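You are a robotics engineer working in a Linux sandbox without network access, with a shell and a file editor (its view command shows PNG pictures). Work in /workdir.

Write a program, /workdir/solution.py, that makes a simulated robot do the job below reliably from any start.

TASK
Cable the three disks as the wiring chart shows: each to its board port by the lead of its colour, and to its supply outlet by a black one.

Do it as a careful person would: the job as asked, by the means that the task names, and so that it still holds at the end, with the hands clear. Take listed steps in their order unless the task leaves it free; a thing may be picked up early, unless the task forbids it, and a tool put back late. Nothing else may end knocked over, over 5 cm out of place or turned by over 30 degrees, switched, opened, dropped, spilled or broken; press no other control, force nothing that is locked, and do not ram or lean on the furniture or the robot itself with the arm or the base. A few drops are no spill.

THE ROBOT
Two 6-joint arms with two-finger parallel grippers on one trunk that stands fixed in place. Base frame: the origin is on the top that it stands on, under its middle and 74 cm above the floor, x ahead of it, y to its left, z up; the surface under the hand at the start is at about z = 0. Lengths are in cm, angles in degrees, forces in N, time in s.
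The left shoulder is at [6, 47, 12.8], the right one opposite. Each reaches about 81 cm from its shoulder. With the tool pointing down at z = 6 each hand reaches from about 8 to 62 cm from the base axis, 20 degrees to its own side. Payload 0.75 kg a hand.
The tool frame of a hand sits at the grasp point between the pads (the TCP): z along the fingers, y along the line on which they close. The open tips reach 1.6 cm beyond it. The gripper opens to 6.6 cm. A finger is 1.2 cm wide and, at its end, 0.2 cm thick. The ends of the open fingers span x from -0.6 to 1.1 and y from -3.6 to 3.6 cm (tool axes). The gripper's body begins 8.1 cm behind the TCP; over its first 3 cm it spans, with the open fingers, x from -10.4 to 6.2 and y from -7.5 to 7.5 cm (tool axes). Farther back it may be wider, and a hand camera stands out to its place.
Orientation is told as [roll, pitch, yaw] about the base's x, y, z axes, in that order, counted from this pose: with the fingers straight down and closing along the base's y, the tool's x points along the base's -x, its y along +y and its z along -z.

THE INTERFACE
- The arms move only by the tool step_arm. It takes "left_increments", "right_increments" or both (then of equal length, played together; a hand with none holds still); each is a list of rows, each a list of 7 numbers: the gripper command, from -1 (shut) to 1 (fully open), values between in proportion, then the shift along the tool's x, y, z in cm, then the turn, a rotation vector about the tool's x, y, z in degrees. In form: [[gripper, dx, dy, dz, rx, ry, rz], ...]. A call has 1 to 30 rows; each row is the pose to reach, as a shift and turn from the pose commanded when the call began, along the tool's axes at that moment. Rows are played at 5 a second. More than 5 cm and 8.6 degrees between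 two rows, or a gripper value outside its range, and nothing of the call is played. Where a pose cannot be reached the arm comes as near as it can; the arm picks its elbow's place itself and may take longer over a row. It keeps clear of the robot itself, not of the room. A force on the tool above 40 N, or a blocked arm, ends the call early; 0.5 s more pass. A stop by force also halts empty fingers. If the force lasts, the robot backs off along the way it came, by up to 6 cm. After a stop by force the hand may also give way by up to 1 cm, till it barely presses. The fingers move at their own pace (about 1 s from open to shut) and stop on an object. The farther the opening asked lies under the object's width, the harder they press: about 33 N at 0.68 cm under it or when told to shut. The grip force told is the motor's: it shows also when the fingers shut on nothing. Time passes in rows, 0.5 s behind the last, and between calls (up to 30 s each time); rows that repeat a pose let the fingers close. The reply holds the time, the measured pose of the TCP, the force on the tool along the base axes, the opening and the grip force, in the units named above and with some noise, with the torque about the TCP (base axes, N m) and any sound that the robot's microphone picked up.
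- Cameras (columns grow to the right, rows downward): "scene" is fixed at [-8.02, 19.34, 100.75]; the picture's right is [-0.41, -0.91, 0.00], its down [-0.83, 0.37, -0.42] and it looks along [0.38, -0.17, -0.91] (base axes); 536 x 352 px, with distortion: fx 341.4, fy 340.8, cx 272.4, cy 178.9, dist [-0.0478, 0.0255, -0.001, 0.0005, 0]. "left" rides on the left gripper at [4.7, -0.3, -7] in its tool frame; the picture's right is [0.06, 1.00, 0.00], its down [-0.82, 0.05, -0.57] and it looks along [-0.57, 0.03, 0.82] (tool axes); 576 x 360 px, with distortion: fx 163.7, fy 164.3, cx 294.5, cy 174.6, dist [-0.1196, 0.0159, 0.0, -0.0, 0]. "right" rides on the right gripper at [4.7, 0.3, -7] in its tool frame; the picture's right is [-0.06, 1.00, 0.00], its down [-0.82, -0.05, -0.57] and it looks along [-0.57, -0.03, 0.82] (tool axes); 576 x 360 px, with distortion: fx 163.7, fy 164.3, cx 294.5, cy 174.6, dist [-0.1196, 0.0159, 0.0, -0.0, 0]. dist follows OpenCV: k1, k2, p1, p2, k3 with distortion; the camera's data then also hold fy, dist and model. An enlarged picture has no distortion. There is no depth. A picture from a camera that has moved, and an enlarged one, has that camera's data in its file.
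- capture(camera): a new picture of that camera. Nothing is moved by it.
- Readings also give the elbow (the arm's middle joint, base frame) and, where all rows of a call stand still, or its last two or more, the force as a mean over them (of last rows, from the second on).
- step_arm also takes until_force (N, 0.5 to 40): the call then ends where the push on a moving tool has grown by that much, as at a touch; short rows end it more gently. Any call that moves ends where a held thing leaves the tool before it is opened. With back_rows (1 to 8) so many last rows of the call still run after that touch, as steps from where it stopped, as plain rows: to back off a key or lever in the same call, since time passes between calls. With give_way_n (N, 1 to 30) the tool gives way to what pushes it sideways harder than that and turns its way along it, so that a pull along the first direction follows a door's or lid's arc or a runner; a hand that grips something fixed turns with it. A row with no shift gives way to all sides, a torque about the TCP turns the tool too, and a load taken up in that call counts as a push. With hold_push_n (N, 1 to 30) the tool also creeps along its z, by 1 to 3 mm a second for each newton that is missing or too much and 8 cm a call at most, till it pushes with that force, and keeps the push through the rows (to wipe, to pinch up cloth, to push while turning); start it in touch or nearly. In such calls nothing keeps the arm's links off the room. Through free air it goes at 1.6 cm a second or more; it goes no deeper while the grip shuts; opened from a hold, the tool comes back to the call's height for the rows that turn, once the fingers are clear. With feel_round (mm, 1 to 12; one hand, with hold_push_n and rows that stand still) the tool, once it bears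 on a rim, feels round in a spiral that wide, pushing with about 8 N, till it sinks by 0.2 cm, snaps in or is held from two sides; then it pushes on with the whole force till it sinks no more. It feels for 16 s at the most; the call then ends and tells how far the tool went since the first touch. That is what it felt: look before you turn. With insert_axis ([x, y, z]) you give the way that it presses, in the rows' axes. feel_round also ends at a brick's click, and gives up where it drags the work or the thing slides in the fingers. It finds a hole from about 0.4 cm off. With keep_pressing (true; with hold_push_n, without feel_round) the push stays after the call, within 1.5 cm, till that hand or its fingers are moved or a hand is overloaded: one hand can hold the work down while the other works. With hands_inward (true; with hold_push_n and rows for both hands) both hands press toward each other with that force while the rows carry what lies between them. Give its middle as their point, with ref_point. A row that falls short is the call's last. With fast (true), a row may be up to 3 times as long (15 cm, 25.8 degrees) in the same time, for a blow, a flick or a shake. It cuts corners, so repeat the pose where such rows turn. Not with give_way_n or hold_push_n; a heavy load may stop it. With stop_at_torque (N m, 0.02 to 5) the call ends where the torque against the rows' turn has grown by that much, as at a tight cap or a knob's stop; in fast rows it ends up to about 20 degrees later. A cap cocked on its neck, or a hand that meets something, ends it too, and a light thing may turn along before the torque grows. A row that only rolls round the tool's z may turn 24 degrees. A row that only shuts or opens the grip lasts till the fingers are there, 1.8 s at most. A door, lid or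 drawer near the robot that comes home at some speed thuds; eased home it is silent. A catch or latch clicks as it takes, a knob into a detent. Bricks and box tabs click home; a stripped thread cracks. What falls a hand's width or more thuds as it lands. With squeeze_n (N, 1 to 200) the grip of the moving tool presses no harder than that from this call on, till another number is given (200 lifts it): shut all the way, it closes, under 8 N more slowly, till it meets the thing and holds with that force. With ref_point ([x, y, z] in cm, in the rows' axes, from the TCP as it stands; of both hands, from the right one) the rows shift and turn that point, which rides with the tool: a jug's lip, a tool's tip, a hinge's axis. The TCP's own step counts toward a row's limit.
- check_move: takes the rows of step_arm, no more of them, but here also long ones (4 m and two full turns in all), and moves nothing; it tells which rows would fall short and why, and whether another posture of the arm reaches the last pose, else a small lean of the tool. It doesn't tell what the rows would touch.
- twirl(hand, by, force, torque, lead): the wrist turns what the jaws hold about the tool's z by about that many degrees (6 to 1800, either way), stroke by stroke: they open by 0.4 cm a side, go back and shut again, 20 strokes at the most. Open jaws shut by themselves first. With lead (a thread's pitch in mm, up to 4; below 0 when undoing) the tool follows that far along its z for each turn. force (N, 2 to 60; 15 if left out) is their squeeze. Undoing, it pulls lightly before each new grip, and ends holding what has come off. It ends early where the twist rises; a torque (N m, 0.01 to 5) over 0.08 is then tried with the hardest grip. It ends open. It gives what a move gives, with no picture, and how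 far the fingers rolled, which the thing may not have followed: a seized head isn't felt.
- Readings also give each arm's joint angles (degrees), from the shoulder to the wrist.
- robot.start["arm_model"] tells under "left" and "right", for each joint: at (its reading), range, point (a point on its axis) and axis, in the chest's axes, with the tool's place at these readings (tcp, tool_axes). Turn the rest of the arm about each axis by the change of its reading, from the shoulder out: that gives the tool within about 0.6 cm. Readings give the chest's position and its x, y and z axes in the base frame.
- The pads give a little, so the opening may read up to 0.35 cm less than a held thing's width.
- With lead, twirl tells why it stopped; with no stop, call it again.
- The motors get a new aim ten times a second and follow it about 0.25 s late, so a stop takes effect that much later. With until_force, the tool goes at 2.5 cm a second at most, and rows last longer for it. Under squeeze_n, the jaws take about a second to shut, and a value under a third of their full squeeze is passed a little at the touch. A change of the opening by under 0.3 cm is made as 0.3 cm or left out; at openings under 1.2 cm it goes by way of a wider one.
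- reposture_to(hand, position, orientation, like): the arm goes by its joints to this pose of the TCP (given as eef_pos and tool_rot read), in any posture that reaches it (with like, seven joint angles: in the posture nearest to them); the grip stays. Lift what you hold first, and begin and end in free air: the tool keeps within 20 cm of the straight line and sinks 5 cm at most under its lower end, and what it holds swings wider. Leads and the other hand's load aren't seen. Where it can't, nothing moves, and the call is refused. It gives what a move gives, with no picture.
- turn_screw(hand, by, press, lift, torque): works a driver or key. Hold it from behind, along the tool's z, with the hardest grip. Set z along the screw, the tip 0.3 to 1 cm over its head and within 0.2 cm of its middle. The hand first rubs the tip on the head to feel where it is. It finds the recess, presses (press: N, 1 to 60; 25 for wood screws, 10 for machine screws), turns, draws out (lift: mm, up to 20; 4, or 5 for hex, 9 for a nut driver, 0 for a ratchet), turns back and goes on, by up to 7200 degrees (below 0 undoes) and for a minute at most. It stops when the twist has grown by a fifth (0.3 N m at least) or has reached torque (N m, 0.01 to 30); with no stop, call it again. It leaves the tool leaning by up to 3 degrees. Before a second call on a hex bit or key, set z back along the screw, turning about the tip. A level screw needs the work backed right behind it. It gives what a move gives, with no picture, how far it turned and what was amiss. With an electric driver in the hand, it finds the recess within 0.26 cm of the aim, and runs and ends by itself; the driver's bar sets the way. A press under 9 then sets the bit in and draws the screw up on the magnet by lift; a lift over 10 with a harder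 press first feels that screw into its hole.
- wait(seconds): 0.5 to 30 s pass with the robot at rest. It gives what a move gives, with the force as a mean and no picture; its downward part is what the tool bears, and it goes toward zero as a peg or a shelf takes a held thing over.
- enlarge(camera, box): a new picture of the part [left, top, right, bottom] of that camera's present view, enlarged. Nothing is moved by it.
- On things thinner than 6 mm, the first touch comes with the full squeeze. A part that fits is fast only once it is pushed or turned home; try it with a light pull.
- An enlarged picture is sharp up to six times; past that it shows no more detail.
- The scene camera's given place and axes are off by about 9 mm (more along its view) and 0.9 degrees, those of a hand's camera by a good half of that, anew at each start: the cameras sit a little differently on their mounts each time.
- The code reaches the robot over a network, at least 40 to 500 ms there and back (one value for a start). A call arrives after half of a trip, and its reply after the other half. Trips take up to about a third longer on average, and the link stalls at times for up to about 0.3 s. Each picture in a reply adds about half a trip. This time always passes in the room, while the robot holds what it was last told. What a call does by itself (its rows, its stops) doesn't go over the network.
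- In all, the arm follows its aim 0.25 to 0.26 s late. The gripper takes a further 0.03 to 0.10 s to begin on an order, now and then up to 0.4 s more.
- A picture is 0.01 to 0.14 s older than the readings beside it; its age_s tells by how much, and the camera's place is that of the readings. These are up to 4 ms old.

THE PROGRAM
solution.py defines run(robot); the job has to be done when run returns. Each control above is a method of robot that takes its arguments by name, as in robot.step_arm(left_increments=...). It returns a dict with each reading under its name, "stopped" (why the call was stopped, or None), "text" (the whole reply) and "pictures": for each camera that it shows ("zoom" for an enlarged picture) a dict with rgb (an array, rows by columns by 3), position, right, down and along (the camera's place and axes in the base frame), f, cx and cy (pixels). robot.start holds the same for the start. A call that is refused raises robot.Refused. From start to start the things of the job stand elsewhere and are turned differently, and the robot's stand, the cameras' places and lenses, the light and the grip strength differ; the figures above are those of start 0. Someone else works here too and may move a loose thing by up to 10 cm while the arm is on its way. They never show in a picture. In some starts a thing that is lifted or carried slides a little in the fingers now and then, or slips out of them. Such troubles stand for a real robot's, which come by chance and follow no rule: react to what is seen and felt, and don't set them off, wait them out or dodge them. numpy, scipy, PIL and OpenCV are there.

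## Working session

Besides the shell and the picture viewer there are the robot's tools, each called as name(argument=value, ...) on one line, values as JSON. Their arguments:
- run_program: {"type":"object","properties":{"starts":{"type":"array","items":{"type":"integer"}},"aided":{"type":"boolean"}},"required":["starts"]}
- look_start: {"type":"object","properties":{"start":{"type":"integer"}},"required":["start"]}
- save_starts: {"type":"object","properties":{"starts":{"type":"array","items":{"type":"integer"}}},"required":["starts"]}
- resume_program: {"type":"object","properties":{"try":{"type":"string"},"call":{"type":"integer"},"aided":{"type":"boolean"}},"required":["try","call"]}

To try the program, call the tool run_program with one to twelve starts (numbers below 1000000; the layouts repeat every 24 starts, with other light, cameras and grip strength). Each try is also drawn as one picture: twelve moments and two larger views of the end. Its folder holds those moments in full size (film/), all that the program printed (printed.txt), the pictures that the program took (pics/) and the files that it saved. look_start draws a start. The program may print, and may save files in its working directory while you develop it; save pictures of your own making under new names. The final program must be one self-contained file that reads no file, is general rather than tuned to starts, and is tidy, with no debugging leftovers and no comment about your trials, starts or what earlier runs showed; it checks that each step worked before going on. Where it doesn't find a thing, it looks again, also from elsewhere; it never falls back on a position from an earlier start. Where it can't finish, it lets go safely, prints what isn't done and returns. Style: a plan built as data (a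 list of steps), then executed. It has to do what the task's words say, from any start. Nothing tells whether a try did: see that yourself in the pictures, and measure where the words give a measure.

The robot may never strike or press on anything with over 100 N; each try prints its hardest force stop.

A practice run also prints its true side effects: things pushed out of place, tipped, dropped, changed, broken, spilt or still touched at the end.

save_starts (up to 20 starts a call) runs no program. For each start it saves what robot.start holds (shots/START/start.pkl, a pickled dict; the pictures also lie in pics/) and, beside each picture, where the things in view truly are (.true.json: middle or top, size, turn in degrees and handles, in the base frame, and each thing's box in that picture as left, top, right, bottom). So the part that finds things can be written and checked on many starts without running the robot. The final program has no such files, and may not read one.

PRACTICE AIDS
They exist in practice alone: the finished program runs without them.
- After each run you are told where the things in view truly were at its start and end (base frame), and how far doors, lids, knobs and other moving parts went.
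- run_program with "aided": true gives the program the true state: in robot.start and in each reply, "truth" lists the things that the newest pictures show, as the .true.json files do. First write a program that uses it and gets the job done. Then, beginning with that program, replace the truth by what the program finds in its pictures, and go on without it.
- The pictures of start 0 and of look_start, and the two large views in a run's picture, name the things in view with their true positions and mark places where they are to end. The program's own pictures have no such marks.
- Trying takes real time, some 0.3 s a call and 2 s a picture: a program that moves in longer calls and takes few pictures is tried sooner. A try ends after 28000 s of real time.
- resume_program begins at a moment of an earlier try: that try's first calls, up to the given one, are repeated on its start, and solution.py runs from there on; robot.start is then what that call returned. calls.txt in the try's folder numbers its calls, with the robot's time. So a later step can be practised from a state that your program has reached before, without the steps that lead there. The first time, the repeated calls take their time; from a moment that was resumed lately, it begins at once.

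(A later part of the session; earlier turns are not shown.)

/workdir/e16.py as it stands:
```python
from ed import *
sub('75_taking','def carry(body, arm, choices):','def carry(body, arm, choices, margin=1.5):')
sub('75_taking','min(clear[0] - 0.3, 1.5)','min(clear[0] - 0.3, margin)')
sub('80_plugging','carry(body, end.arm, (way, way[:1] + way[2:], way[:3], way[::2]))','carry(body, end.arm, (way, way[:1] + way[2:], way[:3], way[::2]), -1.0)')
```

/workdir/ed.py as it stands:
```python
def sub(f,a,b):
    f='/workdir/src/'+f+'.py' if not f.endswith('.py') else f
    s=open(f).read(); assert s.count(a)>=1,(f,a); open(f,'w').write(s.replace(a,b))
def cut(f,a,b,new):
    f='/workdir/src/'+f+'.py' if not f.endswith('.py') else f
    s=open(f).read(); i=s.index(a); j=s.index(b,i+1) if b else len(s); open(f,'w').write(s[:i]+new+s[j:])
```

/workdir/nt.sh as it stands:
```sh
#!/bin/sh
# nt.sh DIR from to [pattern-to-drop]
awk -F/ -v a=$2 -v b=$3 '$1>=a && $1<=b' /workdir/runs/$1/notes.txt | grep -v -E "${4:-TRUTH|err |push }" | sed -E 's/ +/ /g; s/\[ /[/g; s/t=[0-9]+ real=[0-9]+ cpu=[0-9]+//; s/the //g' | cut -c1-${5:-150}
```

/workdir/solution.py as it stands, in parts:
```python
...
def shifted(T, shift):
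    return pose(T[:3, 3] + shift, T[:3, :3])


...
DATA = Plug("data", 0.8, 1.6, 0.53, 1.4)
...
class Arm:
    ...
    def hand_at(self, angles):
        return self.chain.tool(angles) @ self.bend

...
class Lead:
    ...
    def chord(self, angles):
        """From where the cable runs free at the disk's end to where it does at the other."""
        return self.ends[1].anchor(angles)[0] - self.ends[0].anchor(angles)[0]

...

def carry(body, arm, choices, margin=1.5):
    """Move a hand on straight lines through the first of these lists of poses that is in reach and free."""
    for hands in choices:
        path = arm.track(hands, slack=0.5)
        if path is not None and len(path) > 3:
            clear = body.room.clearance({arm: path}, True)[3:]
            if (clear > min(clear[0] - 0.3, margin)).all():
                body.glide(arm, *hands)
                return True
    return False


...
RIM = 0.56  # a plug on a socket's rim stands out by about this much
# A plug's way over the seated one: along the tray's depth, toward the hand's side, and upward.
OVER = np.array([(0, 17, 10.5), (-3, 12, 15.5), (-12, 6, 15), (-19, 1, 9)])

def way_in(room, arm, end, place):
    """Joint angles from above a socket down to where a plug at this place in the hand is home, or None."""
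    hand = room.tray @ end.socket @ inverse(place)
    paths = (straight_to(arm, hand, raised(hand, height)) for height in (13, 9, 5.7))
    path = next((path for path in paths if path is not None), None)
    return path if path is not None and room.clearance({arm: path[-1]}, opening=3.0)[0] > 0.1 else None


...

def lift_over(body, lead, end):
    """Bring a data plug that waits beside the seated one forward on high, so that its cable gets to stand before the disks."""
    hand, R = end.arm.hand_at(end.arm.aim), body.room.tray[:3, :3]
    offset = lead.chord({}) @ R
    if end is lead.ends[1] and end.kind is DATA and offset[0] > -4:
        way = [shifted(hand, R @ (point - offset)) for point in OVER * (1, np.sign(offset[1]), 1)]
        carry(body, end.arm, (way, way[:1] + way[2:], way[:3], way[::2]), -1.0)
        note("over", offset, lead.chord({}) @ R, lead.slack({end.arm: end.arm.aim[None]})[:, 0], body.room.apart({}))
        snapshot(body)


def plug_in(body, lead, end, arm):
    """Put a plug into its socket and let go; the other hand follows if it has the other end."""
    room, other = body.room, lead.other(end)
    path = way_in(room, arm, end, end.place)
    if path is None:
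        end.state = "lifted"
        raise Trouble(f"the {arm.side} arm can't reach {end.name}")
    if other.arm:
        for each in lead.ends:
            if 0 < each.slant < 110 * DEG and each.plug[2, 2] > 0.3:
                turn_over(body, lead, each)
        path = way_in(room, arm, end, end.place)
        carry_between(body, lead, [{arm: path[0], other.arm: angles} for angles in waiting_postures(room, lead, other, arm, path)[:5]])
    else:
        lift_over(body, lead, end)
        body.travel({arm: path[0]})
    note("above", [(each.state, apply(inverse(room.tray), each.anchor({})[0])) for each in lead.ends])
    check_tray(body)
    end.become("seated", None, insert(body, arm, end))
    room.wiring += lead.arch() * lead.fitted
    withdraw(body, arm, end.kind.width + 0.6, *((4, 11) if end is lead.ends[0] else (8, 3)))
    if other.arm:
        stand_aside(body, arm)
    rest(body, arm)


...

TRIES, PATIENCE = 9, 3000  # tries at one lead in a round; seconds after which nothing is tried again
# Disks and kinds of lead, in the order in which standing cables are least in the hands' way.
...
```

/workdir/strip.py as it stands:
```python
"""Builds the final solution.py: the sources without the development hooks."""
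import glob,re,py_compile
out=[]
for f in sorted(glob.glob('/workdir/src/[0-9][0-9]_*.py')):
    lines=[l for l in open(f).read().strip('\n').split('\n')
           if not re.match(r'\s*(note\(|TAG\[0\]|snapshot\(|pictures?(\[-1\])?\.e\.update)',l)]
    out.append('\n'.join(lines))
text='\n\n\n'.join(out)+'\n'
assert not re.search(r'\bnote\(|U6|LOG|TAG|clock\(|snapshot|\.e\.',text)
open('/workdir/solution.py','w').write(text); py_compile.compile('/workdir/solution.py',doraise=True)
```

View /workdir/v/a.png

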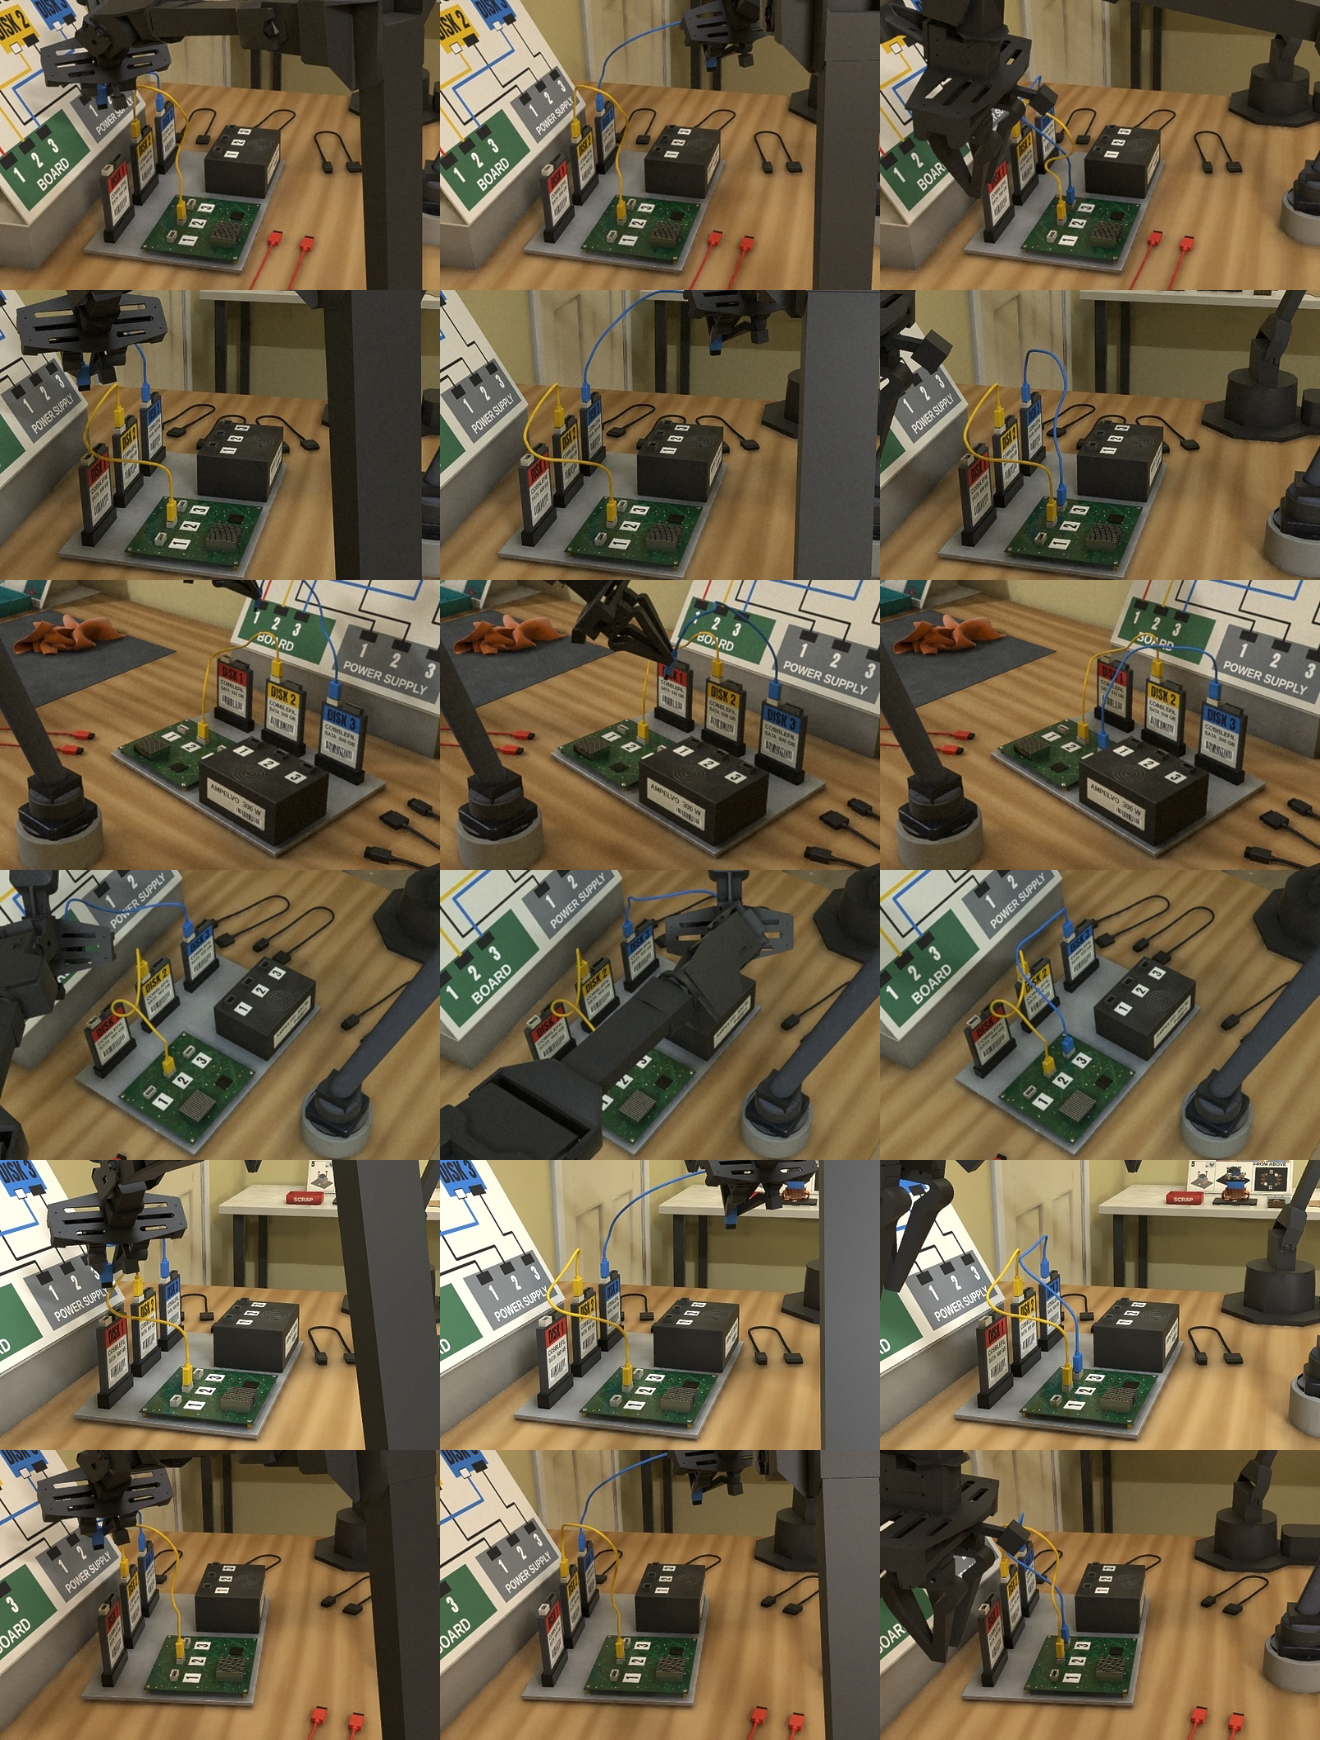

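```bash
cd /workdir; for d in runs/045_start{484,481,482,500,498} runs/044_start363; do echo $d $(grep -A6 "PLUG_IN.*board port [23]" $d/notes.txt | grep " hold " | head -2 | sed 's/\[ */[/; s/  */ /g' | awk '{print $9}'); done; ./nt.sh 047_start482 412 446 TRUTH 160; ./nt.sh 045_start484 430 520 "TRUTH|err" 160
```

```text
runs/045_start484 9.95 17.82
runs/045_start481 0.02 -0.13
runs/045_start482 -0.42 10.88
runs/045_start500 0.35 6.8
runs/045_start498 -0.12 -0.51
runs/044_start363 2.75 7.21
412/198/46 over [3.97 18.02 7.87] [-19. 1. 9.] [9. -0.05 14.05 9.79] [26.21]
416/200/46 above [('seated', array([8.92, -8.72, 17.37])), ('held', array([0. , 3.7 , 20.91]))]
416/201/46 tray 0.76 0.05
420/203/47 hold 1.49 0.95 [0.72 0.03 -0.01 -0.93 16.88 -0.26] [-0.05 -0. -2.29]
420/204/48 socket 0.62 [-0.08 0.09 -0.14 0.12 0.48 0.1 ]
420/204/48 spot (0, 0)
424/205/48 err [-0.11 -0.09 -0.35 0.3 -0.18 0.03]
426/206/48 err [0.02 0.01 0.02 0.06 0.31 -0.02]
428/208/48 push 4 [-0.07 0.05 -0.52 -0.26 -0.49 0.2 ] [-3. -1.3 11.2]
430/209/48 push 13 [-0.05 0.06 -0.44 0.32 -0.47 -0.03] [-4. 18.1 22.7]
431/210/48 push 21 [-0.05 0.05 -0.32 0.76 -0.26 -0.32] [-2.5 7.1 27.7]
432/211/48 push 28 [-0.02 0.06 -0.17 1.83 0.31 -0.85] [-1.1 4.7 33.3]
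434/212/48 heard: snap plug_in
434/212/48 push 34 [0.08 0.05 0.01 2.76 0.84 -1.35] [-0.2 5.6 37.5]
446/217/48 !! (3, 'data') True
446/217/48 !! ENOUGH
446/217/48 !! END  {'snap': 4}
435/191/48 PLUG_IN left board port 3 48 
444/193/48 above [('seated', array([8.87, -8.81, 17.43])), ('held', array([-0. , 3.7, 20.9]))]
444/194/48 tray 0.79 0.05
449/196/49 hold 1.48 0.96 [0.39 -0. -0.2 0.02 17.82 -0.46] [0.24 0. -1.96]
449/197/50 socket 0.66 [0.03 0.08 -0.18 -0.06 0.49 -0.13]
449/197/50 spot (0, 0)
456/200/50 push 4 [-0.02 -0.14 -0.82 1.74 -0.17 -0.4 ] [-3.9 9.7 12.4]
458/201/50 push 13 [0.04 -0.14 -0.68 2.72 0.19 -0.8 ] [-2.6 5.7 20.3]
459/202/50 push 21 [0.03 -0.13 -0.69 2.72 0.19 -0.8 ] [-3.2 6. 27. ]
461/203/50 pull 8 [-0.03 -0.02 -0.86 0.84 0.14 -0.22] [-0.1 -0.7 -1.5]
462/205/51 hold 1.46 0.99 [-0.17 0.03 0. -0.47 0.75 -0.41] [0.44 -0.01 -1.96]
462/206/52 socket 0.6 [0. 0.07 -0.17 -0.1 0.41 -0.19]
462/206/52 spot (-0.1, 0)
469/209/52 push 4 [-0.16 -0.21 -0.93 1.96 -0.38 -0.36] [-1.3 -1.4 12.3]
471/210/52 slide [-0.17 -0.23 -0.89 2.39 -0.41 -0.24] [5.6 -15. 5.9]
473/211/52 slide [0.06 0.08 -0.84 2.29 -0.21 -0.53] [6.6 -15. 3.7]
475/212/52 push 13 [0.16 0.15 -0.7 3.07 0.22 -0.78] [6.2 -16.4 9.4]
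476/213/52 push 21 [0.17 0.16 -0.68 3.12 0.32 -0.79] [5.4 -11.5 16.1]
478/214/52 pull 8 [0.22 0.47 -0.98 0.83 -0.07 -0.55] [5.1 -12.9 -2.8]
479/216/53 hold 1.46 1.0 [0.06 -0.01 -0. 0.19 2.01 -0.16] [0.45 -0. -1.95]
479/217/54 socket 0.59 [0. 0.06 -0.2 -0.13 0.4 -0.22]
479/217/54 spot (0, 0.9)
492/223/54 push 4 [-0.1 0.58 -1.21 2.47 -0.55 -0.31] [-4.5 11.1 22.3]
495/224/54 slide [0.02 0.53 -1.07 2.97 0.03 -1.5 ] [-6.3 23.7 22.3]
496/225/54 slide [-0.04 0.4 -1.08 3.03 -0.07 -1.61] [-6.5 24.8 23. ]
498/226/54 slide [-0.08 0.15 -1.1 2.92 -0.14 -1.68] [-6.5 24.8 22.3]
500/227/54 slide [-0.11 0.07 -1.12 2.79 -0.03 -1.86] [-5.7 25. 23.4]
501/228/54 slide [-0.11 0.08 -1.12 2.79 -0.02 -1.86] [-4.7 23.8 21.7]
503/229/54 slide [-0.09 0.08 -1.11 2.82 -0.02 -2.07] [-2.9 26.2 23.3]
504/230/54 slide [-0.08 0.09 -1.12 2.82 -0.03 -2.16] [-2.9 23.8 21.5]
506/231/54 push 13 [0.01 0.14 -1.05 3.1 0.25 -2.61] [-2.5 22. 29. ]
507/232/54 ASTRAY [('l', array([77., 38., 99., 92., -65., -50.]), array([-1., -2., -0., 2., -0., 5.])), ('r', array([12., -22., 105., 0., 88., 12.]), array([0.,
507/232/54 !! press: stopped in row 4 (left hand): force on tool passed its limit at 40 N (readings are from after stop); commanded pose is now measured one
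507/232/54 push 21 [0.14 0.1 -0.8 4.28 0.89 -3.12] [-0.2 3.9 1.1]
509/233/54 pull 8 [0.1 0.03 -1.47 4.5 0.79 -3.05] [2.1 -5.7 -6.5]
510/235/55 hold 1.46 0.96 [0.03 -0. -0. 0.27 0.79 -0.05] [0.45 -0.01 -1.94]
510/236/56 socket 0.59 [0.01 0.06 -0.19 -0.08 0.39 -0.17]
510/236/56 spot (0.1, 0)
```

```bash
cd /workdir; cat > e17.py <<'EOF'
from ed import *
sub('75_taking','def carry(body, arm, choices, margin=1.5):','def carry(body, arm, choices):')
sub('75_taking','min(clear[0] - 0.3, margin)','min(clear[0] - 0.3, 1.5)')
cut('80_plugging',"# A plug's way over the seated one",'\n\ndef way_in','''# A plug's ways over the seated one: along the tray's depth, toward the hand's side, and upward.
WAYS_OVER = np.array([((0, 12, 16), (-9, 10, 15)), ((0, 14, 14), (-9, 12, 13)), ((0, 15, 12), (-8, 14, 11))])
''')
cut('80_plugging','def lift_over','def plug_in','''def lift_over(body, lead, end):
    """Bring a data plug that waits low beside the seated one forward on high, so that its cable doesn't catch behind other plugs."""
    hand, R = end.arm.hand_at(end.arm.aim), body.room.tray[:3, :3]
    offset = lead.chord({}) @ R
    if end is lead.ends[1] and end.kind is DATA and offset[0] > -4 and offset[2] < 10:
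        ways = WAYS_OVER * (1, np.sign(offset[1]), 1) - offset
        carry(body, end.arm, ([shifted(hand, R @ shift) for shift in way] for way in ways))


''')
sub('95_job','TRIES, PATIENCE = 9, 3000','TRIES, PATIENCE = 9, 2600')
EOF
python3 e17.py; export OMP_NUM_THREADS=1; (timeout 100 python3 sim.py "(1,)" v > s1.txt 2>&1 & python3 strip.py; python3 chk.py; wait); cat s1.txt; wc solution.py; rm -rf src_048; cp -r src src_048; cp solution.py final_candidate_b.py; awk 'length>140' solution.py | wc -l; tail -22 solution.py; grep -n "def push" -A18 solution.py; grep -n "def verify" -A16 solution.py
```

```text
twice []
undefined ['count', 'side', 'tilt', 'twist', 'x']
unused ['run']
unused methods []
unread attrs []
1 [31.16 -6.34] 19s rows 3239 singular 31
   yel2: pick-l1 take-r0 plug-r0 plug-l1
   blu3: pick-l1 take-r0 plug-r0 plug-l1
   bla3: pick-r1 hand-l1 take-r0 plug-r0 hand-r1 plug-r1
   bla2: pick-r1 hand-l1 take-r0 plug-r0 hand-r1 plug-r1
   bla1: pick-r1 take-l0 plug-l0 plug-r1
   red1: pick-l0 take-r1 plug-l0 plug-r1
  2562  16590 127091 solution.py
1


ROUND = [*((fit_lead, key) for key in ORDER), (inspect,)]  # later rounds do only what is left to do
JOB = [(survey,), *ROUND, *ROUND, *ROUND, (clear_hands,)]


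def run(robot):
    body = Body(robot)
    try:
        for action, *arguments in JOB:
            if not any(attempt(action, body, *arguments) for _ in range(3)) and not body.leads:
                break
    except Jam as jam:
        print(f"An arm is stuck: {jam}")
        for arm in body.arms:
            with contextlib.suppress(Jam):
                attempt(body.grip, arm, OPEN)
    if not body.leads:
        print("Not done: no lead is fitted.")
    for lead in body.leads.values():
        if not lead.fitted:
            print(f"Not done: {lead.name}.")
2190:def push(body, arm, end, socket, spot):
2191-    """Push a plug harder and harder, unless it stands on the rim or on a cable or has slid off. Tells whether it has snapped home."""
2192-    snaps, before = body.heard["snap"], -math.inf
2193-    set_down(body, arm, end, socket @ pose(spot))
2194-    for force, most in PUSHES:
2195-        stopped = not attempt(press, body, arm, end, force)
2196-        x, y, depth = difference(socket, end.plug)[:3]
2197-        if stopped or body.heard["snap"] > snaps or not max(min(before, -RIM) + 0.04, -most) < depth < 0.8 - math.hypot(x, y):
2198-            break
2199-        if before == -math.inf and math.hypot(x, y) > 0.25:
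2200-            slide_in(body, arm, end, socket)
2201-        before = depth
2202-    return body.heard["snap"] > snaps
2203-
2204-
2205-def draw_out(body, arm, end, socket):
2206-    """Pull a plug up, harder and harder, till it is clear of its socket."""
2207-    out = -difference(socket, end.plug)[2]
2208-    body.glide(arm, raised(arm.hand_at(arm.aim), max(RIM + 0.6 - out, 0.5)), speed=0.6)
1182:    def verify(self, reply):
1183-        """Raise Trouble if the robot has stopped or fallen short, or an arm isn't where it was told to be."""
1184-        stopped = reply["stopped"] or " ".join(re.findall(".*out of reach.*", reply["text"]))
1185-        astray = [arm for arm in self.arms if gap(arm.reading, arm.chain.tool(arm.told))[0] > 5.5
1186-                  or np.abs(arm.joints - arm.told).max() > 18 * DEG]
1187-        if stopped or astray:
1188-            for arm in self.arms:
1189-                arm.take_command(arm.reading, arm.joints)
1190-                arm.in_step = False
1191-            if any(float(force) > JAM_FORCE for force in re.findall(r"limit at ([\d.]+) N", stopped)):
1192-                raise Jam(stopped)
1193-            raise Trouble(stopped or f"the {astray[0].side} arm hasn't followed")
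1194-
1195-    def get_in_step(self, arm):
1196-        """If need be, command an arm's present aim outright, so that later rows count from a known pose."""
1197-        if arm.in_step and np.abs(arm.joints - arm.told).max() < 4 * DEG:
1198-            return
```

run_program(starts=[600,603,605,606,610,611,612,614,616,619,621,622])

```text
start 600: the program ran to its end; ended at 1521 s after 666 calls; force stops 0; side effects: none; picture: runs/048_start600/film.png
truly, at the start (base frame, cm): red data lead middle [11.9, 16.0, 0.2]; red data plug middle [11.5, 6.5, 0.4], turned 102.0 degrees; red data plug middle [16.2, 7.5, 0.4], turned 102.0 degrees; black power lead middle [15.4, -26.2, 0.3]; black power plug middle [12.4, -17.1, 0.4], turned -86.0 degrees; black power plug middle [17.2, -16.8, 0.6], turned -86.0 degrees; yellow data lead middle [33.0, 27.6, 0.2]; yellow data plug middle [27.8, 19.7, 0.4], turned 71.0 degrees; yellow data plug middle [32.3, 18.1, 0.4], turned 71.0 degrees; black power lead middle [35.9, -38.6, 0.3]; black power plug middle [30.0, -31.2, 0.4], turned -66.0 degrees; black power plug middle [34.3, -29.2, 0.6], turned -66.0 degrees; blue data lead middle [42.3, 29.7, 0.2]; blue data plug middle [38.9, 21.8, 0.4], turned 96.0 degrees; blue data plug middle [43.7, 21.0, 0.4], turned 71.0 degrees; black power lead middle [43.3, -35.7, 0.3]
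truly, at the end (base frame, cm): red data lead middle [37.9, 10.3, 14.6]; red data plug middle [43.5, 7.2, 12.9], turned -2.0 degrees; red data plug middle [34.5, 7.5, 3.5], turned -179.0 degrees; black power lead middle [37.4, -3.0, 18.6]; black power plug middle [43.4, 4.0, 12.9], turned 179.0 degrees; black power plug middle [32.4, -9.6, 8.8], turned 1.0 degrees; yellow data lead middle [40.9, 2.3, 12.7]; yellow data plug middle [34.5, 3.1, 3.4], turned -1.0 degrees; yellow data plug middle [43.4, -3.3, 12.8], turned -179.0 degrees; black power lead middle [37.6, -13.9, 16.1]; black power plug middle [43.4, -17.0, 12.8], turned -179.0 degrees; black power plug middle [32.4, -18.6, 8.8], turned 1.0 degrees; blue data lead middle [40.4, -4.7, 13.2]; blue data plug middle [34.5, -1.4, 3.4], turned 0.0 degrees; blue data plug middle [43.4, -13.8, 12.8], turned -180.0 degrees; black power lead middle [37.5, -10.9, 17.8]
the black lead from the power socket of disk 3 to supply outlet 3: the plug isn't where it was

start 603: the program ran to its end; ended at 2713 s after 965 calls; force stops 0; side effects: none; picture: runs/048_start603/film.png
truly, at the start (base frame, cm): red data lead middle [17.9, 26.1, 0.2]; red data plug middle [17.3, 16.6, 0.4], turned 101.0 degrees; red data plug middle [22.0, 17.5, 0.4], turned 101.0 degrees; black power lead middle [17.2, -26.4, 0.3]; black power plug middle [12.6, -18.0, 0.4], turned -76.0 degrees; black power plug middle [17.3, -16.9, 0.6], turned -76.0 degrees; yellow data lead middle [35.6, 22.7, 0.2]; yellow data plug middle [32.1, 14.1, 0.4], turned 84.0 degrees; yellow data plug middle [36.8, 13.1, 0.4], turned 75.0 degrees; black power lead middle [33.0, -37.0, 0.3]; black power plug middle [31.2, -27.6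, 0.4], turned -94.0 degrees; black power plug middle [36.0, -27.9, 0.6], turned -94.0 degrees; blue data lead middle [40.9, 27.7, 0.2]; blue data plug middle [38.6, 18.4, 0.4], turned 91.0 degrees; blue data plug middle [43.4, 18.5, 0.4], turned 91.0 degrees; black power lead middle [44.2, -42.3, 0.3]
truly, at the end (base frame, cm): red data lead middle [23.6, 5.8, 1.7]; red data plug middle [20.3, 9.1, 0.8], turned -47.0 degrees; red data plug middle [16.5, 9.1, 0.6], turned 50.0 degrees; black power lead middle [34.2, -3.6, 17.0]; black power plug middle [41.7, 1.4, 12.8], turned 178.0 degrees; black power plug middle [30.1, -11.7, 8.8], turned -1.0 degrees; yellow data lead middle [38.8, 0.3, 12.9]; yellow data plug middle [32.7, 0.9, 3.4], turned -2.0 degrees; yellow data plug middle [41.4, -5.8, 12.8], turned 179.0 degrees; black power lead middle [34.7, -16.4, 16.9]; black power plug middle [40.8, -19.5, 12.8], turned 179.0 degrees; black power plug middle [29.8, -20.7, 8.8], turned -2.0 degrees; blue data lead middle [37.9, -8.2, 12.5]; blue data plug middle [32.5, -3.6, 3.4], turned -3.0 degrees; blue data plug middle [40.9, -16.3, 12.9], turned 178.0 degrees; black power lead middle [34.4, -9.3, 15.3]
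The plug has come out of the data socket of disk 1.
the red lead from the data socket of disk 1 to board port 1: the plug isn't where it was
the red lead from the data socket of disk 1 to board port 1: the left arm can't get at the hanging plug
the red lead from the data socket of disk 1 to board port 1: the plug isn't where it was
the red lead from the data socket of disk 1 to board port 1: the hanging plug is nowhere to be seen
the red lead from the data socket of disk 1 to board port 1: the right arm can't get at the hanging plug
the red lead from the data socket of disk 1 to board port 1: left hand out of reach, approached as far as the arm can: row 9 (row 9: the arm can't take that pose from this posture; short by 2.5 cm and 4.0 degrees)
the red lead from the data socket of disk 1 to board port 1: the right arm can't get at the hanging plug
Not done: the red lead from the data socket of disk 1 to board port 1.

start 605: the program ran to its end; ended at 1602 s after 693 calls; force stops 0; side effects: none; picture: runs/048_start605/film.png
truly, at the start (base frame, cm): red data lead middle [-5.4, 18.4, 0.2]; red data plug middle [-2.2, 9.4, 0.4], turned 124.0 degrees; red data plug middle [1.8, 12.1, 0.4], turned 124.0 degrees; black power lead middle [-1.9, -29.0, 0.3]; black power plug middle [0.9, -19.9, 0.4], turned -121.0 degrees; black power plug middle [5.0, -22.4, 0.6], turned -121.0 degrees; yellow data lead middle [23.4, 28.5, 0.2]; yellow data plug middle [20.5, 19.8, 0.4], turned 95.0 degrees; yellow data plug middle [25.3, 19.1, 0.4], turned 81.0 degrees; black power lead middle [20.5, -39.4, 0.3]; black power plug middle [19.8, -29.9, 0.4], turned -100.0 degrees; black power plug middle [24.5, -30.8, 0.6], turned -100.0 degrees; blue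 data lead middle [31.5, 27.1, 0.2]; blue data plug middle [29.8, 17.7, 0.4], turned 94.0 degrees; blue data plug middle [34.6, 18.1, 0.4], turned 94.0 degrees; black power lead middle [33.1, -36.6, 0.3]
truly, at the end (base frame, cm): red data lead middle [24.6, 8.3, 13.4]; red data plug middle [21.3, 6.1, 3.4], turned -175.0 degrees; red data plug middle [30.1, 6.5, 12.8], turned 5.0 degrees; black power lead middle [25.1, -10.7, 17.6]; black power plug middle [31.4, -7.1, 12.8], turned 5.0 degrees; black power plug middle [21.3, -15.6, 8.9], turned -174.0 degrees; yellow data lead middle [24.9, -0.2, 10.8]; yellow data plug middle [21.8, 1.7, 3.4], turned -175.0 degrees; yellow data plug middle [31.1, -3.9, 12.8], turned -174.0 degrees; black power lead middle [26.3, -16.5, 16.8]; black power plug middle [32.3, -17.6, 12.8], turned 5.0 degrees; black power plug middle [21.6, -20.1, 8.9], turned -174.0 degrees; blue data lead middle [25.4, -9.2, 14.4]; blue data plug middle [32.1, -14.4, 12.8], turned -174.0 degrees; blue data plug middle [22.1, -2.8, 3.4], turned 4.0 degrees; black power lead middle [23.7, -3.0, 17.1]
the yellow lead from the data socket of disk 2 to board port 2: left hand out of reach, approached as far as the arm can: row 4 (row 4: the arm would meet the robot's body; short by 0.4 cm and 4.0 degrees)
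the yellow lead from the data socket of disk 2 to board port 2: the left arm can't reach board port 2
get_in_step: reposture_to was refused: it found no way there; nothing moved

start 606: the program ran to its end; ended at 1343 s after 625 calls; force stops 0; side effects: none; picture: runs/048_start606/film.png
truly, at the start (base frame, cm): red data lead middle [13.2, 22.2, 0.2]; red data plug middle [9.3, 13.6, 0.4], turned 80.0 degrees; red data plug middle [14.0, 12.7, 0.4], turned 80.0 degrees; black power lead middle [19.8, -31.9, 0.3]; black power plug middle [13.9, -24.5, 0.4], turned -66.0 degrees; black power plug middle [18.2, -22.5, 0.6], turned -66.0 degrees; yellow data lead middle [33.2, 30.8, 0.2]; yellow data plug middle [29.6, 22.0, 0.4], turned 82.0 degrees; yellow data plug middle [34.3, 21.3, 0.4], turned 82.0 degrees; black power lead middle [34.3, -35.9, 0.3]; black power plug middle [31.1, -26.9, 0.4], turned -85.0 degrees; black power plug middle [35.9, -26.5, 0.6], turned -85.0 degrees; blue data lead middle [41.2, 33.0, 0.2]; blue data plug middle [42.7, 23.6, 0.4], turned 114.0 degrees; blue data plug middle [47.1, 25.5, 0.4], turned 113.0 degrees; black power lead middle [53.0, -29.7, 0.3]
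truly, at the end (base frame, cm): red data lead middle [31.9, 10.2, 14.0]; red data plug middle [28.4, 13.4, 3.4], turned 179.0 degrees; red data plug middle [37.3, 12.8, 12.8], turned -2.0 degrees; black power lead middle [30.2, -12.3, 18.1]; black power plug middle [36.7, -11.4, 12.8], turned 180.0 degrees; black power plug middle [25.7, -12.8, 8.8], turned -1.0 degrees; yellow data lead middle [34.1, 7.9, 12.4]; yellow data plug middle [28.3, 8.9, 3.4], turned -2.0 degrees; yellow data plug middle [36.9, 2.3, 12.8], turned 179.0 degrees; black power lead middle [30.7, -4.2, 19.1]; black power plug middle [36.9, -0.9, 12.8], turned 178.0 degrees; black power plug middle [25.8, -8.3, 8.8], turned -1.0 degrees; blue data lead middle [33.5, 1.1, 13.2]; blue data plug middle [28.2, 4.4, 3.4], turned -3.0 degrees; blue data plug middle [36.7, -8.2, 12.9], turned 179.0 degrees; black power lead middle [30.6, 3.3, 18.2]

start 610: the program ran to its end; ended at 1377 s after 610 calls; force stops 0; side effects: none; picture: runs/048_start610/film.png
truly, at the start (base frame, cm): red data lead middle [24.5, 26.9, 0.3]; red data plug middle [17.6, 20.3, 0.4], turned 15.0 degrees; red data plug middle [21.7, 17.8, 0.4], turned 55.0 degrees; black power lead middle [10.0, -28.9, 0.3]; black power plug middle [10.1, -19.4, 0.4], turned -105.0 degrees; black power plug middle [14.7, -20.6, 0.6], turned -105.0 degrees; yellow data lead middle [30.1, 27.0, 0.3]; yellow data plug middle [29.5, 17.5, 0.4], turned 106.0 degrees; yellow data plug middle [34.2, 18.5, 0.4], turned 139.0 degrees; black power lead middle [25.4, -36.7, 0.3]; black power plug middle [23.7, -27.3, 0.4], turned -95.0 degrees; black power plug middle [28.5, -27.7, 0.6], turned -95.0 degrees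; blue data lead middle [48.8, 19.5, 0.2]; blue data plug middle [49.4, 10.0, 0.4], turned 108.0 degrees; blue data plug middle [53.9, 11.5, 0.4], turned 108.0 degrees; black power lead middle [44.3, -42.5, 0.3]
truly, at the end (base frame, cm): red data lead middle [36.4, 6.0, 13.7]; red data plug middle [41.4, 7.7, 12.8], turned -1.0 degrees; red data plug middle [32.5, 8.2, 3.4], turned 179.0 degrees; black power lead middle [34.3, -9.1, 17.2]; black power plug middle [41.1, -6.0, 12.8], turned -1.0 degrees; black power plug middle [30.1, -13.5, 8.9], turned -179.0 degrees; yellow data lead middle [36.2, 1.7, 15.2]; yellow data plug middle [41.2, -2.8, 12.8], turned -180.0 degrees; yellow data plug middle [32.4, 3.7, 3.4], turned -1.0 degrees; black power lead middle [35.4, -13.3, 16.3]; black power plug middle [41.0, -16.5, 12.8], turned 180.0 degrees; black power plug middle [30.1, -17.9, 8.9], turned 0.0 degrees; blue data lead middle [35.1, -7.3, 14.3]; blue data plug middle [41.1, -13.3, 12.8], turned -179.0 degrees; blue data plug middle [32.3, -0.8, 3.4], turned -2.0 degrees; black power lead middle [34.7, -1.7, 18.3]
the black lead from the power socket of disk 1 to supply outlet 1: left hand out of reach, approached as far as the arm can: row 18 (row 18: the arm can't take that pose from this posture; short by 0.3 cm and 3.0 degrees)
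withdraw: the left arm can't reach

start 611: the program ran to its end; ended at 1354 s after 635 calls; force stops 0; side effects: none; picture: runs/048_start611/film.png
truly, at the start (base frame, cm): red data lead middle [20.1, 29.8, 0.2]; red data plug middle [20.4, 20.3, 0.4], turned 107.0 degrees; red data plug middle [25.0, 21.7, 0.4], turned 107.0 degrees; black power lead middle [23.6, -34.5, 0.3]; black power plug middle [20.2, -25.7, 0.4], turned -83.0 degrees; black power plug middle [24.9, -25.1, 0.6], turned -83.0 degrees; yellow data lead middle [34.7, 33.0, 0.4]; yellow data plug middle [30.7, 23.8, 0.4], turned -34.0 degrees; yellow data plug middle [35.6, 24.0, 0.4], turned 67.0 degrees; black power lead middle [33.1, -33.6, 0.3]; black power plug middle [30.4, -24.5, 0.4], turned -88.0 degrees; black power plug middle [35.2, -24.3, 0.6], turned -88.0 degrees; blue data lead middle [40.4, 33.2, 0.4]; blue data plug middle [39.6, 24.3, 0.4], turned 103.0 degrees; blue data plug middle [44.2, 23.8, 0.4], turned -85.0 degrees; black power lead middle [48.2, -30.0, 0.3]
truly, at the end (base frame, cm): red data lead middle [31.0, 12.1, 16.2]; red data plug middle [37.5, 11.7, 12.8], turned -1.0 degrees; red data plug middle [28.6, 12.3, 3.4], turned 179.0 degrees; black power lead middle [29.7, -3.2, 16.7]; black power plug middle [37.2, -2.0, 12.8], turned 179.0 degrees; black power plug middle [26.1, -9.4, 8.8], turned 0.0 degrees; yellow data lead middle [33.3, 7.0, 14.5]; yellow data plug middle [37.3, 1.3, 12.8], turned -180.0 degrees; yellow data plug middle [28.5, 7.8, 3.4], turned -1.0 degrees; black power lead middle [31.3, -15.4, 16.1]; black power plug middle [37.0, -12.5, 12.8], turned -180.0 degrees; black power plug middle [26.0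, -13.9, 8.9], turned 1.0 degrees; blue data lead middle [30.9, -3.5, 14.9]; blue data plug middle [28.4, 3.3, 3.4], turned 178.0 degrees; blue data plug middle [37.1, -9.3, 12.8], turned 0.0 degrees; black power lead middle [30.8, 2.1, 18.5]

start 612: the program ran to its end; ended at 1587 s after 674 calls; force stops 0; side effects: none; picture: runs/048_start612/film.png
truly, at the start (base frame, cm): red data lead middle [25.9, 27.8, 0.4]; red data plug middle [22.2, 18.8, 0.4], turned -58.0 degrees; red data plug middle [26.8, 18.6, 0.4], turned 91.0 degrees; black power lead middle [22.3, -40.2, 0.3]; black power plug middle [23.0, -30.7, 0.4], turned -109.0 degrees; black power plug middle [27.6, -32.3, 0.6], turned -109.0 degrees; yellow data lead middle [31.9, 27.8, 0.4]; yellow data plug middle [31.7, 18.7, 0.4], turned 105.0 degrees; yellow data plug middle [36.5, 19.1, 0.4], turned 143.0 degrees; black power lead middle [32.8, -36.8, 0.3]; black power plug middle [30.6, -27.6, 0.4], turned -90.0 degrees; black power plug middle [35.0, -27.6, 0.6], turned -95.0 degrees; blue data lead middle [41.1, 23.7, 0.2]; blue data plug middle [41.6, 14.2, 0.4], turned 108.0 degrees; blue data plug middle [46.2, 15.7, 0.4], turned 108.0 degrees; black power lead middle [39.8, -38.5, 0.4]
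truly, at the end (base frame, cm): red data lead middle [38.0, 2.2, 14.2]; red data plug middle [41.9, 5.7, 12.8], turned -178.0 degrees; red data plug middle [33.0, 5.4, 3.4], turned 4.0 degrees; black power lead middle [36.6, -5.9, 14.9]; black power plug middle [42.1, 2.5, 12.8], turned 4.0 degrees; black power plug middle [32.1, -11.9, 8.8], turned -176.0 degrees; yellow data lead middle [36.2, -5.2, 13.5]; yellow data plug middle [42.6, -4.8, 12.8], turned -175.0 degrees; yellow data plug middle [33.3, 0.9, 3.4], turned 3.0 degrees; black power lead middle [37.2, -16.1, 17.2]; black power plug middle [43.6, -18.5, 12.8], turned -176.0 degrees; black power plug middle [32.8, -20.9, 8.9], turned 4.0 degrees; blue data lead middle [37.4, -11.6, 12.0]; blue data plug middle [43.4, -15.3, 12.8], turned -175.0 degrees; blue data plug middle [33.6, -3.6, 3.4], turned 2.0 degrees; black power lead middle [38.1, -12.0, 13.5]
the black lead from the power socket of disk 1 to supply outlet 1: the left arm can't get at the hanging plug

start 614: the program ran to its end; ended at 1665 s after 668 calls; force stops 0; side effects: none; picture: runs/048_start614/film.png
truly, at the start (base frame, cm): red data lead middle [6.2, 25.5, 0.2]; red data plug middle [5.1, 16.0, 0.4], turned 98.0 degrees; red data plug middle [9.9, 16.7, 0.4], turned 98.0 degrees; black power lead middle [9.8, -27.8, 0.3]; black power plug middle [11.3, -18.4, 0.4], turned -114.0 degrees; black power plug middle [15.7, -20.3, 0.6], turned -114.0 degrees; yellow data lead middle [24.1, 30.4, 0.2]; yellow data plug middle [22.1, 21.1, 0.4], turned 93.0 degrees; yellow data plug middle [26.9, 21.3, 0.4], turned 93.0 degrees; black power lead middle [28.2, -36.1, 0.3]; black power plug middle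 [25.7, -26.9, 0.4], turned -89.0 degrees; black power plug middle [30.5, -26.8, 0.6], turned -89.0 degrees; blue data lead middle [36.8, 34.6, 0.2]; blue data plug middle [32.8, 26.5, 0.4], turned 90.0 degrees; blue data plug middle [37.5, 25.9, 0.4], turned 68.0 degrees; black power lead middle [40.8, -31.3, 0.3]
truly, at the end (base frame, cm): red data lead middle [31.8, 9.6, 13.2]; red data plug middle [36.0, 12.9, 12.8], turned -178.0 degrees; red data plug middle [27.1, 12.9, 3.5], turned -178.0 degrees; black power lead middle [29.8, 3.2, 18.2]; black power plug middle [36.1, 9.7, 12.8], turned -177.0 degrees; black power plug middle [25.9, -4.4, 8.8], turned 3.0 degrees; yellow data lead middle [32.8, 6.3, 11.7]; yellow data plug middle [27.3, 8.4, 3.4], turned -177.0 degrees; yellow data plug middle [36.5, 2.4, 12.8], turned 3.0 degrees; black power lead middle [30.4, -4.7, 19.1]; black power plug middle [36.6, -0.8, 12.8], turned -177.0 degrees; black power plug middle [26.0, -9.0, 8.9], turned 4.0 degrees; blue data lead middle [34.1, 1.2, 12.9]; blue data plug middle [27.5, 3.9, 3.4], turned 1.0 degrees; blue data plug middle [37.0, -8.0, 12.8], turned -177.0 degrees; black power lead middle [31.0, -8.6, 16.7]
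the black lead from the power socket of disk 1 to supply outlet 1: the right arm can't reach
the black lead from the power socket of disk 1 to supply outlet 1: the right arm can't reach

start 616: the program ran to its end; ended at 1729 s after 748 calls; force stops 0; side effects: none; picture: runs/048_start616/film.png
truly, at the start (base frame, cm): red data lead middle [14.9, 6.6, 0.2]; red data plug middle [17.1, -2.7, 0.4], turned 118.0 degrees; red data plug middle [21.4, -0.4, 0.4], turned 118.0 degrees; black power lead middle [19.9, -59.4, 0.3]; black power plug middle [21.2, -50.0, 0.4], turned -112.0 degrees; black power plug middle [25.6, -51.8, 0.6], turned -112.0 degrees; yellow data lead middle [36.2, 4.3, 0.2]; yellow data plug middle [31.9, -4.3, 0.4], turned 78.0 degrees; yellow data plug middle [36.6, -5.3, 0.4], turned 78.0 degrees; black power lead middle [33.6, -58.7, 0.3]; black power plug middle [31.5, -49.4, 0.4], turned -92.0 degrees; black power plug middle [36.3, -49.6, 0.6], turned -92.0 degrees; blue data lead middle [53.8, 2.7, 0.2]; blue data plug middle [51.4, -6.5, 0.4], turned 90.0 degrees; blue data plug middle [56.2, -6.5, 0.4], turned 90.0 degrees; black power lead middle [43.1, -60.0, 0.3]
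truly, at the end (base frame, cm): red data lead middle [28.6, -10.7, 14.1]; red data plug middle [34.4, -13.2, 12.8], turned -172.0 degrees; red data plug middle [25.5, -14.0, 3.4], turned -173.0 degrees; black power lead middle [31.2, -32.0, 17.6]; black power plug middle [36.2, -26.8, 12.8], turned -172.0 degrees; black power plug middle [26.5, -35.8, 8.9], turned 8.0 degrees; yellow data lead middle [32.9, -19.1, 12.8]; yellow data plug middle [26.2, -18.5, 3.4], turned -172.0 degrees; yellow data plug middle [35.8, -23.6, 12.8], turned 8.0 degrees; black power lead middle [31.4, -34.9, 16.1]; black power plug middle [37.7, -37.2, 12.8], turned -172.0 degrees; black power plug middle [27.0, -40.3, 8.8], turned 9.0 degrees; blue data lead middle [33.1, -27.3, 13.0]; blue data plug middle [37.3, -34.0, 12.8], turned 9.0 degrees; blue data plug middle [26.8, -22.9, 3.5], turned -173.0 degrees; black power lead middle [31.1, -24.4, 16.6]

start 619: the program ran to its end; ended at 2473 s after 1027 calls; force stops 7, the hardest at 41 N; side effects: rig red lead is still touched; picture: runs/048_start619/film.png
truly, at the start (base frame, cm): red data lead middle [12.7, 19.4, 0.2]; red data plug middle [9.1, 10.6, 0.4], turned 82.0 degrees; red data plug middle [13.8, 10.0, 0.4], turned 82.0 degrees; black power lead middle [8.6, -28.8, 0.3]; black power plug middle [8.8, -19.3, 0.4], turned -105.0 degrees; black power plug middle [13.4, -20.6, 0.6], turned -105.0 degrees; yellow data lead middle [28.9, 28.1, 0.2]; yellow data plug middle [30.5, 18.7, 0.4], turned 114.0 degrees; yellow data plug middle [34.9, 20.6, 0.4], turned 114.0 degrees; black power lead middle [31.0, -39.6, 0.3]; black power plug middle [29.5, -30.2, 0.4], turned -96.0 degrees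; black power plug middle [34.3, -30.7, 0.6], turned -96.0 degrees; blue data lead middle [41.9, 28.4, 0.2]; blue data plug middle [38.8, 19.3, 0.4], turned 91.0 degrees; blue data plug middle [43.6, 19.4, 0.4], turned 80.0 degrees; black power lead middle [43.0, -41.2, 0.3]
truly, at the end (base frame, cm): red data lead middle [35.2, -42.1, 34.8]; red data plug middle [35.9, -43.2, 24.6], turned 71.0 degrees; red data plug middle [35.2, -40.0, 27.2], turned -122.0 degrees; black power lead middle [27.9, -0.7, 18.3]; black power plug middle [32.4, 7.4, 12.8], turned -164.0 degrees; black power plug middle [25.5, -8.7, 8.9], turned 16.0 degrees; yellow data lead middle [27.1, 0.0, 14.9]; yellow data plug middle [34.4, 0.3, 12.8], turned -163.0 degrees; yellow data plug middle [24.1, 4.1, 3.4], turned 15.0 degrees; black power lead middle [31.2, -11.8, 17.1]; black power plug middle [38.0, -12.9, 12.8], turned -164.0 degrees; black power plug middle [27.9, -17.3, 8.8], turned 16.0 degrees; blue data lead middle [31.2, -7.3, 11.2]; blue data plug middle [37.2, -9.8, 12.8], turned -164.0 degrees; blue data plug middle [25.3, -0.2, 3.4], turned 14.0 degrees; black power lead middle [31.6, -9.2, 16.0]
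N (the readings are from after the stop); the commanded pose is now the measured one
the red lead from the data socket of disk 1 to board port 1: the right arm can't reach the data socket of disk 1
get_in_step: reposture_to was refused: it found no way there; nothing moved
let_go: stopped in row 9 (right hand): the force on the tool passed its limit at 40 N (the readings are from after the stop); the commanded pose is now the measured one
get_in_step: reposture_to was refused: it found no way there; nothing moved
rest: stopped in row 3 (right hand): the force on the tool passed its limit at 40 N (the readings are from after the stop); the commanded pose is now the measured one
travel: stopped in row 26 (right hand): the force on the tool passed its limit at 41 N (the readings are from after the stop); the commanded pose is now the measured one
withdraw: the left arm can't reach
get_in_step: reposture_to was refused: it found no way there; nothing moved
rest: stopped in row 18 (left hand): the force on the tool passed its limit at 40 N (the readings are from after the stop); the commanded pose is now the measured one
the red lead from the data socket of disk 1 to board port 1: stopped in row 9 (left hand): the held thing left the tool; the commanded pose is now the measured one
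the red lead from the data socket of disk 1 to board port 1: there is no way to fit it
the red lead from the data socket of disk 1 to board port 1: there is no way to fit it
the red lead from the data socket of disk 1 to board port 1: there is no way to fit it
the red lead from the data socket of disk 1 to board port 1: there is no way to fit it
the red lead from the data socket of disk 1 to board port 1: there is no way to fit it
the red lead from the data socket of disk 1 to board port 1: there is no way to fit it
the red lead from the data socket of disk 1 to board port 1: there is no way to fit it
the red lead from the data socket of disk 1 to board port 1: there is no way to fit it
the red lead from the data socket of disk 1 to board port 1: there is no way to fit it
the red lead from the data socket of disk 1 to board port 1: there is no way to fit it
the red lead from the data socket of disk 1 to board port 1: there is no way to fit it
the red lead from the data socket of disk 1 to board port 1: there is no way to fit it
the red lead from the data socket of disk 1 to board port 1: there is no way to fit it
Not done: the red lead from the data socket of disk 1 to board port 1.

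start 621: the program ran to its end; ended at 1718 s after 686 calls; force stops 0; side effects: none; picture: runs/048_start621/film.png
truly, at the start (base frame, cm): red data lead middle [22.3, 28.7, 0.2]; red data plug middle [19.2, 19.6, 0.4], turned 92.0 degrees; red data plug middle [24.0, 20.0, 0.4], turned 77.0 degrees; black power lead middle [23.8, -37.1, 0.3]; black power plug middle [21.2, -28.0, 0.4], turned -89.0 degrees; black power plug middle [26.0, -27.9, 0.6], turned -89.0 degrees; yellow data lead middle [30.3, 24.8, 0.2]; yellow data plug middle [30.0, 15.3, 0.4], turned 103.0 degrees; yellow data plug middle [34.7, 16.4, 0.4], turned 103.0 degrees; black power lead middle [31.4, -40.6, 0.3]; black power plug middle [31.2, -31.1, 0.4], turned -104.0 degrees; black power plug middle [35.9, -32.2, 0.6], turned -104.0 degrees; blue data lead middle [49.0, 13.8, 0.2]; blue data plug middle [42.3, 7.1, 0.4], turned 60.0 degrees; blue data plug middle [46.4, 4.7, 0.4], turned 60.0 degrees; black power lead middle [49.8, -31.5, 0.3]
truly, at the end (base frame, cm): red data lead middle [29.9, 6.9, 13.9]; red data plug middle [26.3, 6.2, 3.4], turned -178.0 degrees; red data plug middle [35.1, 6.0, 12.8], turned 2.0 degrees; black power lead middle [29.5, -15.5, 17.0]; black power plug middle [35.7, -18.2, 12.8], turned -178.0 degrees; black power plug middle [24.8, -20.1, 8.9], turned 3.0 degrees; yellow data lead middle [29.2, -0.9, 15.5]; yellow data plug middle [35.4, -4.5, 12.8], turned -178.0 degrees; yellow data plug middle [26.3, 1.7, 3.4], turned 1.0 degrees; black power lead middle [28.7, -8.5, 15.9]; black power plug middle [35.5, -7.7, 12.8], turned -178.0 degrees; black power plug middle [24.7, -15.6, 8.8], turned 2.0 degrees; blue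 data lead middle [32.6, -7.4, 13.3]; blue data plug middle [26.5, -2.8, 3.4], turned 0.0 degrees; blue data plug middle [35.7, -15.0, 12.8], turned -178.0 degrees; black power lead middle [27.9, -2.9, 17.3]

start 622: the program ran to its end; ended at 1335 s after 608 calls; force stops 0; side effects: none; picture: runs/048_start622/film.png
truly, at the start (base frame, cm): red data lead middle [22.6, 27.2, 0.2]; red data plug middle [16.3, 20.1, 0.4], turned 63.0 degrees; red data plug middle [20.6, 17.9, 0.4], turned 63.0 degrees; black power lead middle [21.6, -38.0, 0.3]; black power plug middle [21.7, -28.5, 0.4], turned -105.0 degrees; black power plug middle [26.3, -29.8, 0.6], turned -105.0 degrees; yellow data lead middle [33.2, 27.3, 0.2]; yellow data plug middle [28.9, 18.4, 0.4], turned 70.0 degrees; yellow data plug middle [33.6, 18.2, 0.4], turned 78.0 degrees; black power lead middle [33.0, -38.4, 0.3]; black power plug middle [30.4, -29.3, 0.4], turned -89.0 degrees; black power plug middle [35.2, -29.2, 0.6], turned -89.0 degrees; blue data lead middle [41.0, 26.8, 0.2]; blue data plug middle [39.8, 17.4, 0.4], turned 96.0 degrees; blue data plug middle [44.4, 17.9, 0.4], turned 96.0 degrees; black power lead middle [46.3, -36.3, 0.3]
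truly, at the end (base frame, cm): red data lead middle [27.4, 7.1, 14.3]; red data plug middle [33.4, 6.7, 12.8], turned 7.0 degrees; red data plug middle [24.6, 5.9, 3.4], turned -172.0 degrees; black power lead middle [28.2, -3.6, 18.3]; black power plug middle [33.9, 3.5, 12.9], turned -173.0 degrees; black power plug middle [24.8, -11.4, 8.9], turned 9.0 degrees; yellow data lead middle [31.2, 1.8, 12.9]; yellow data plug middle [25.2, 1.4, 3.4], turned 7.0 degrees; yellow data plug middle [34.8, -3.7, 12.8], turned -172.0 degrees; black power lead middle [31.2, -21.0, 16.3]; black power plug middle [36.6, -17.3, 12.8], turned -171.0 degrees; black power plug middle [26.0, -20.3, 8.9], turned 8.0 degrees; blue data lead middle [29.2, -9.5, 14.8]; blue data plug middle [36.2, -14.1, 12.8], turned -172.0 degrees; blue data plug middle [25.8, -3.0, 3.4], turned 6.0 degrees; black power lead middle [28.4, -8.2, 15.6]
```

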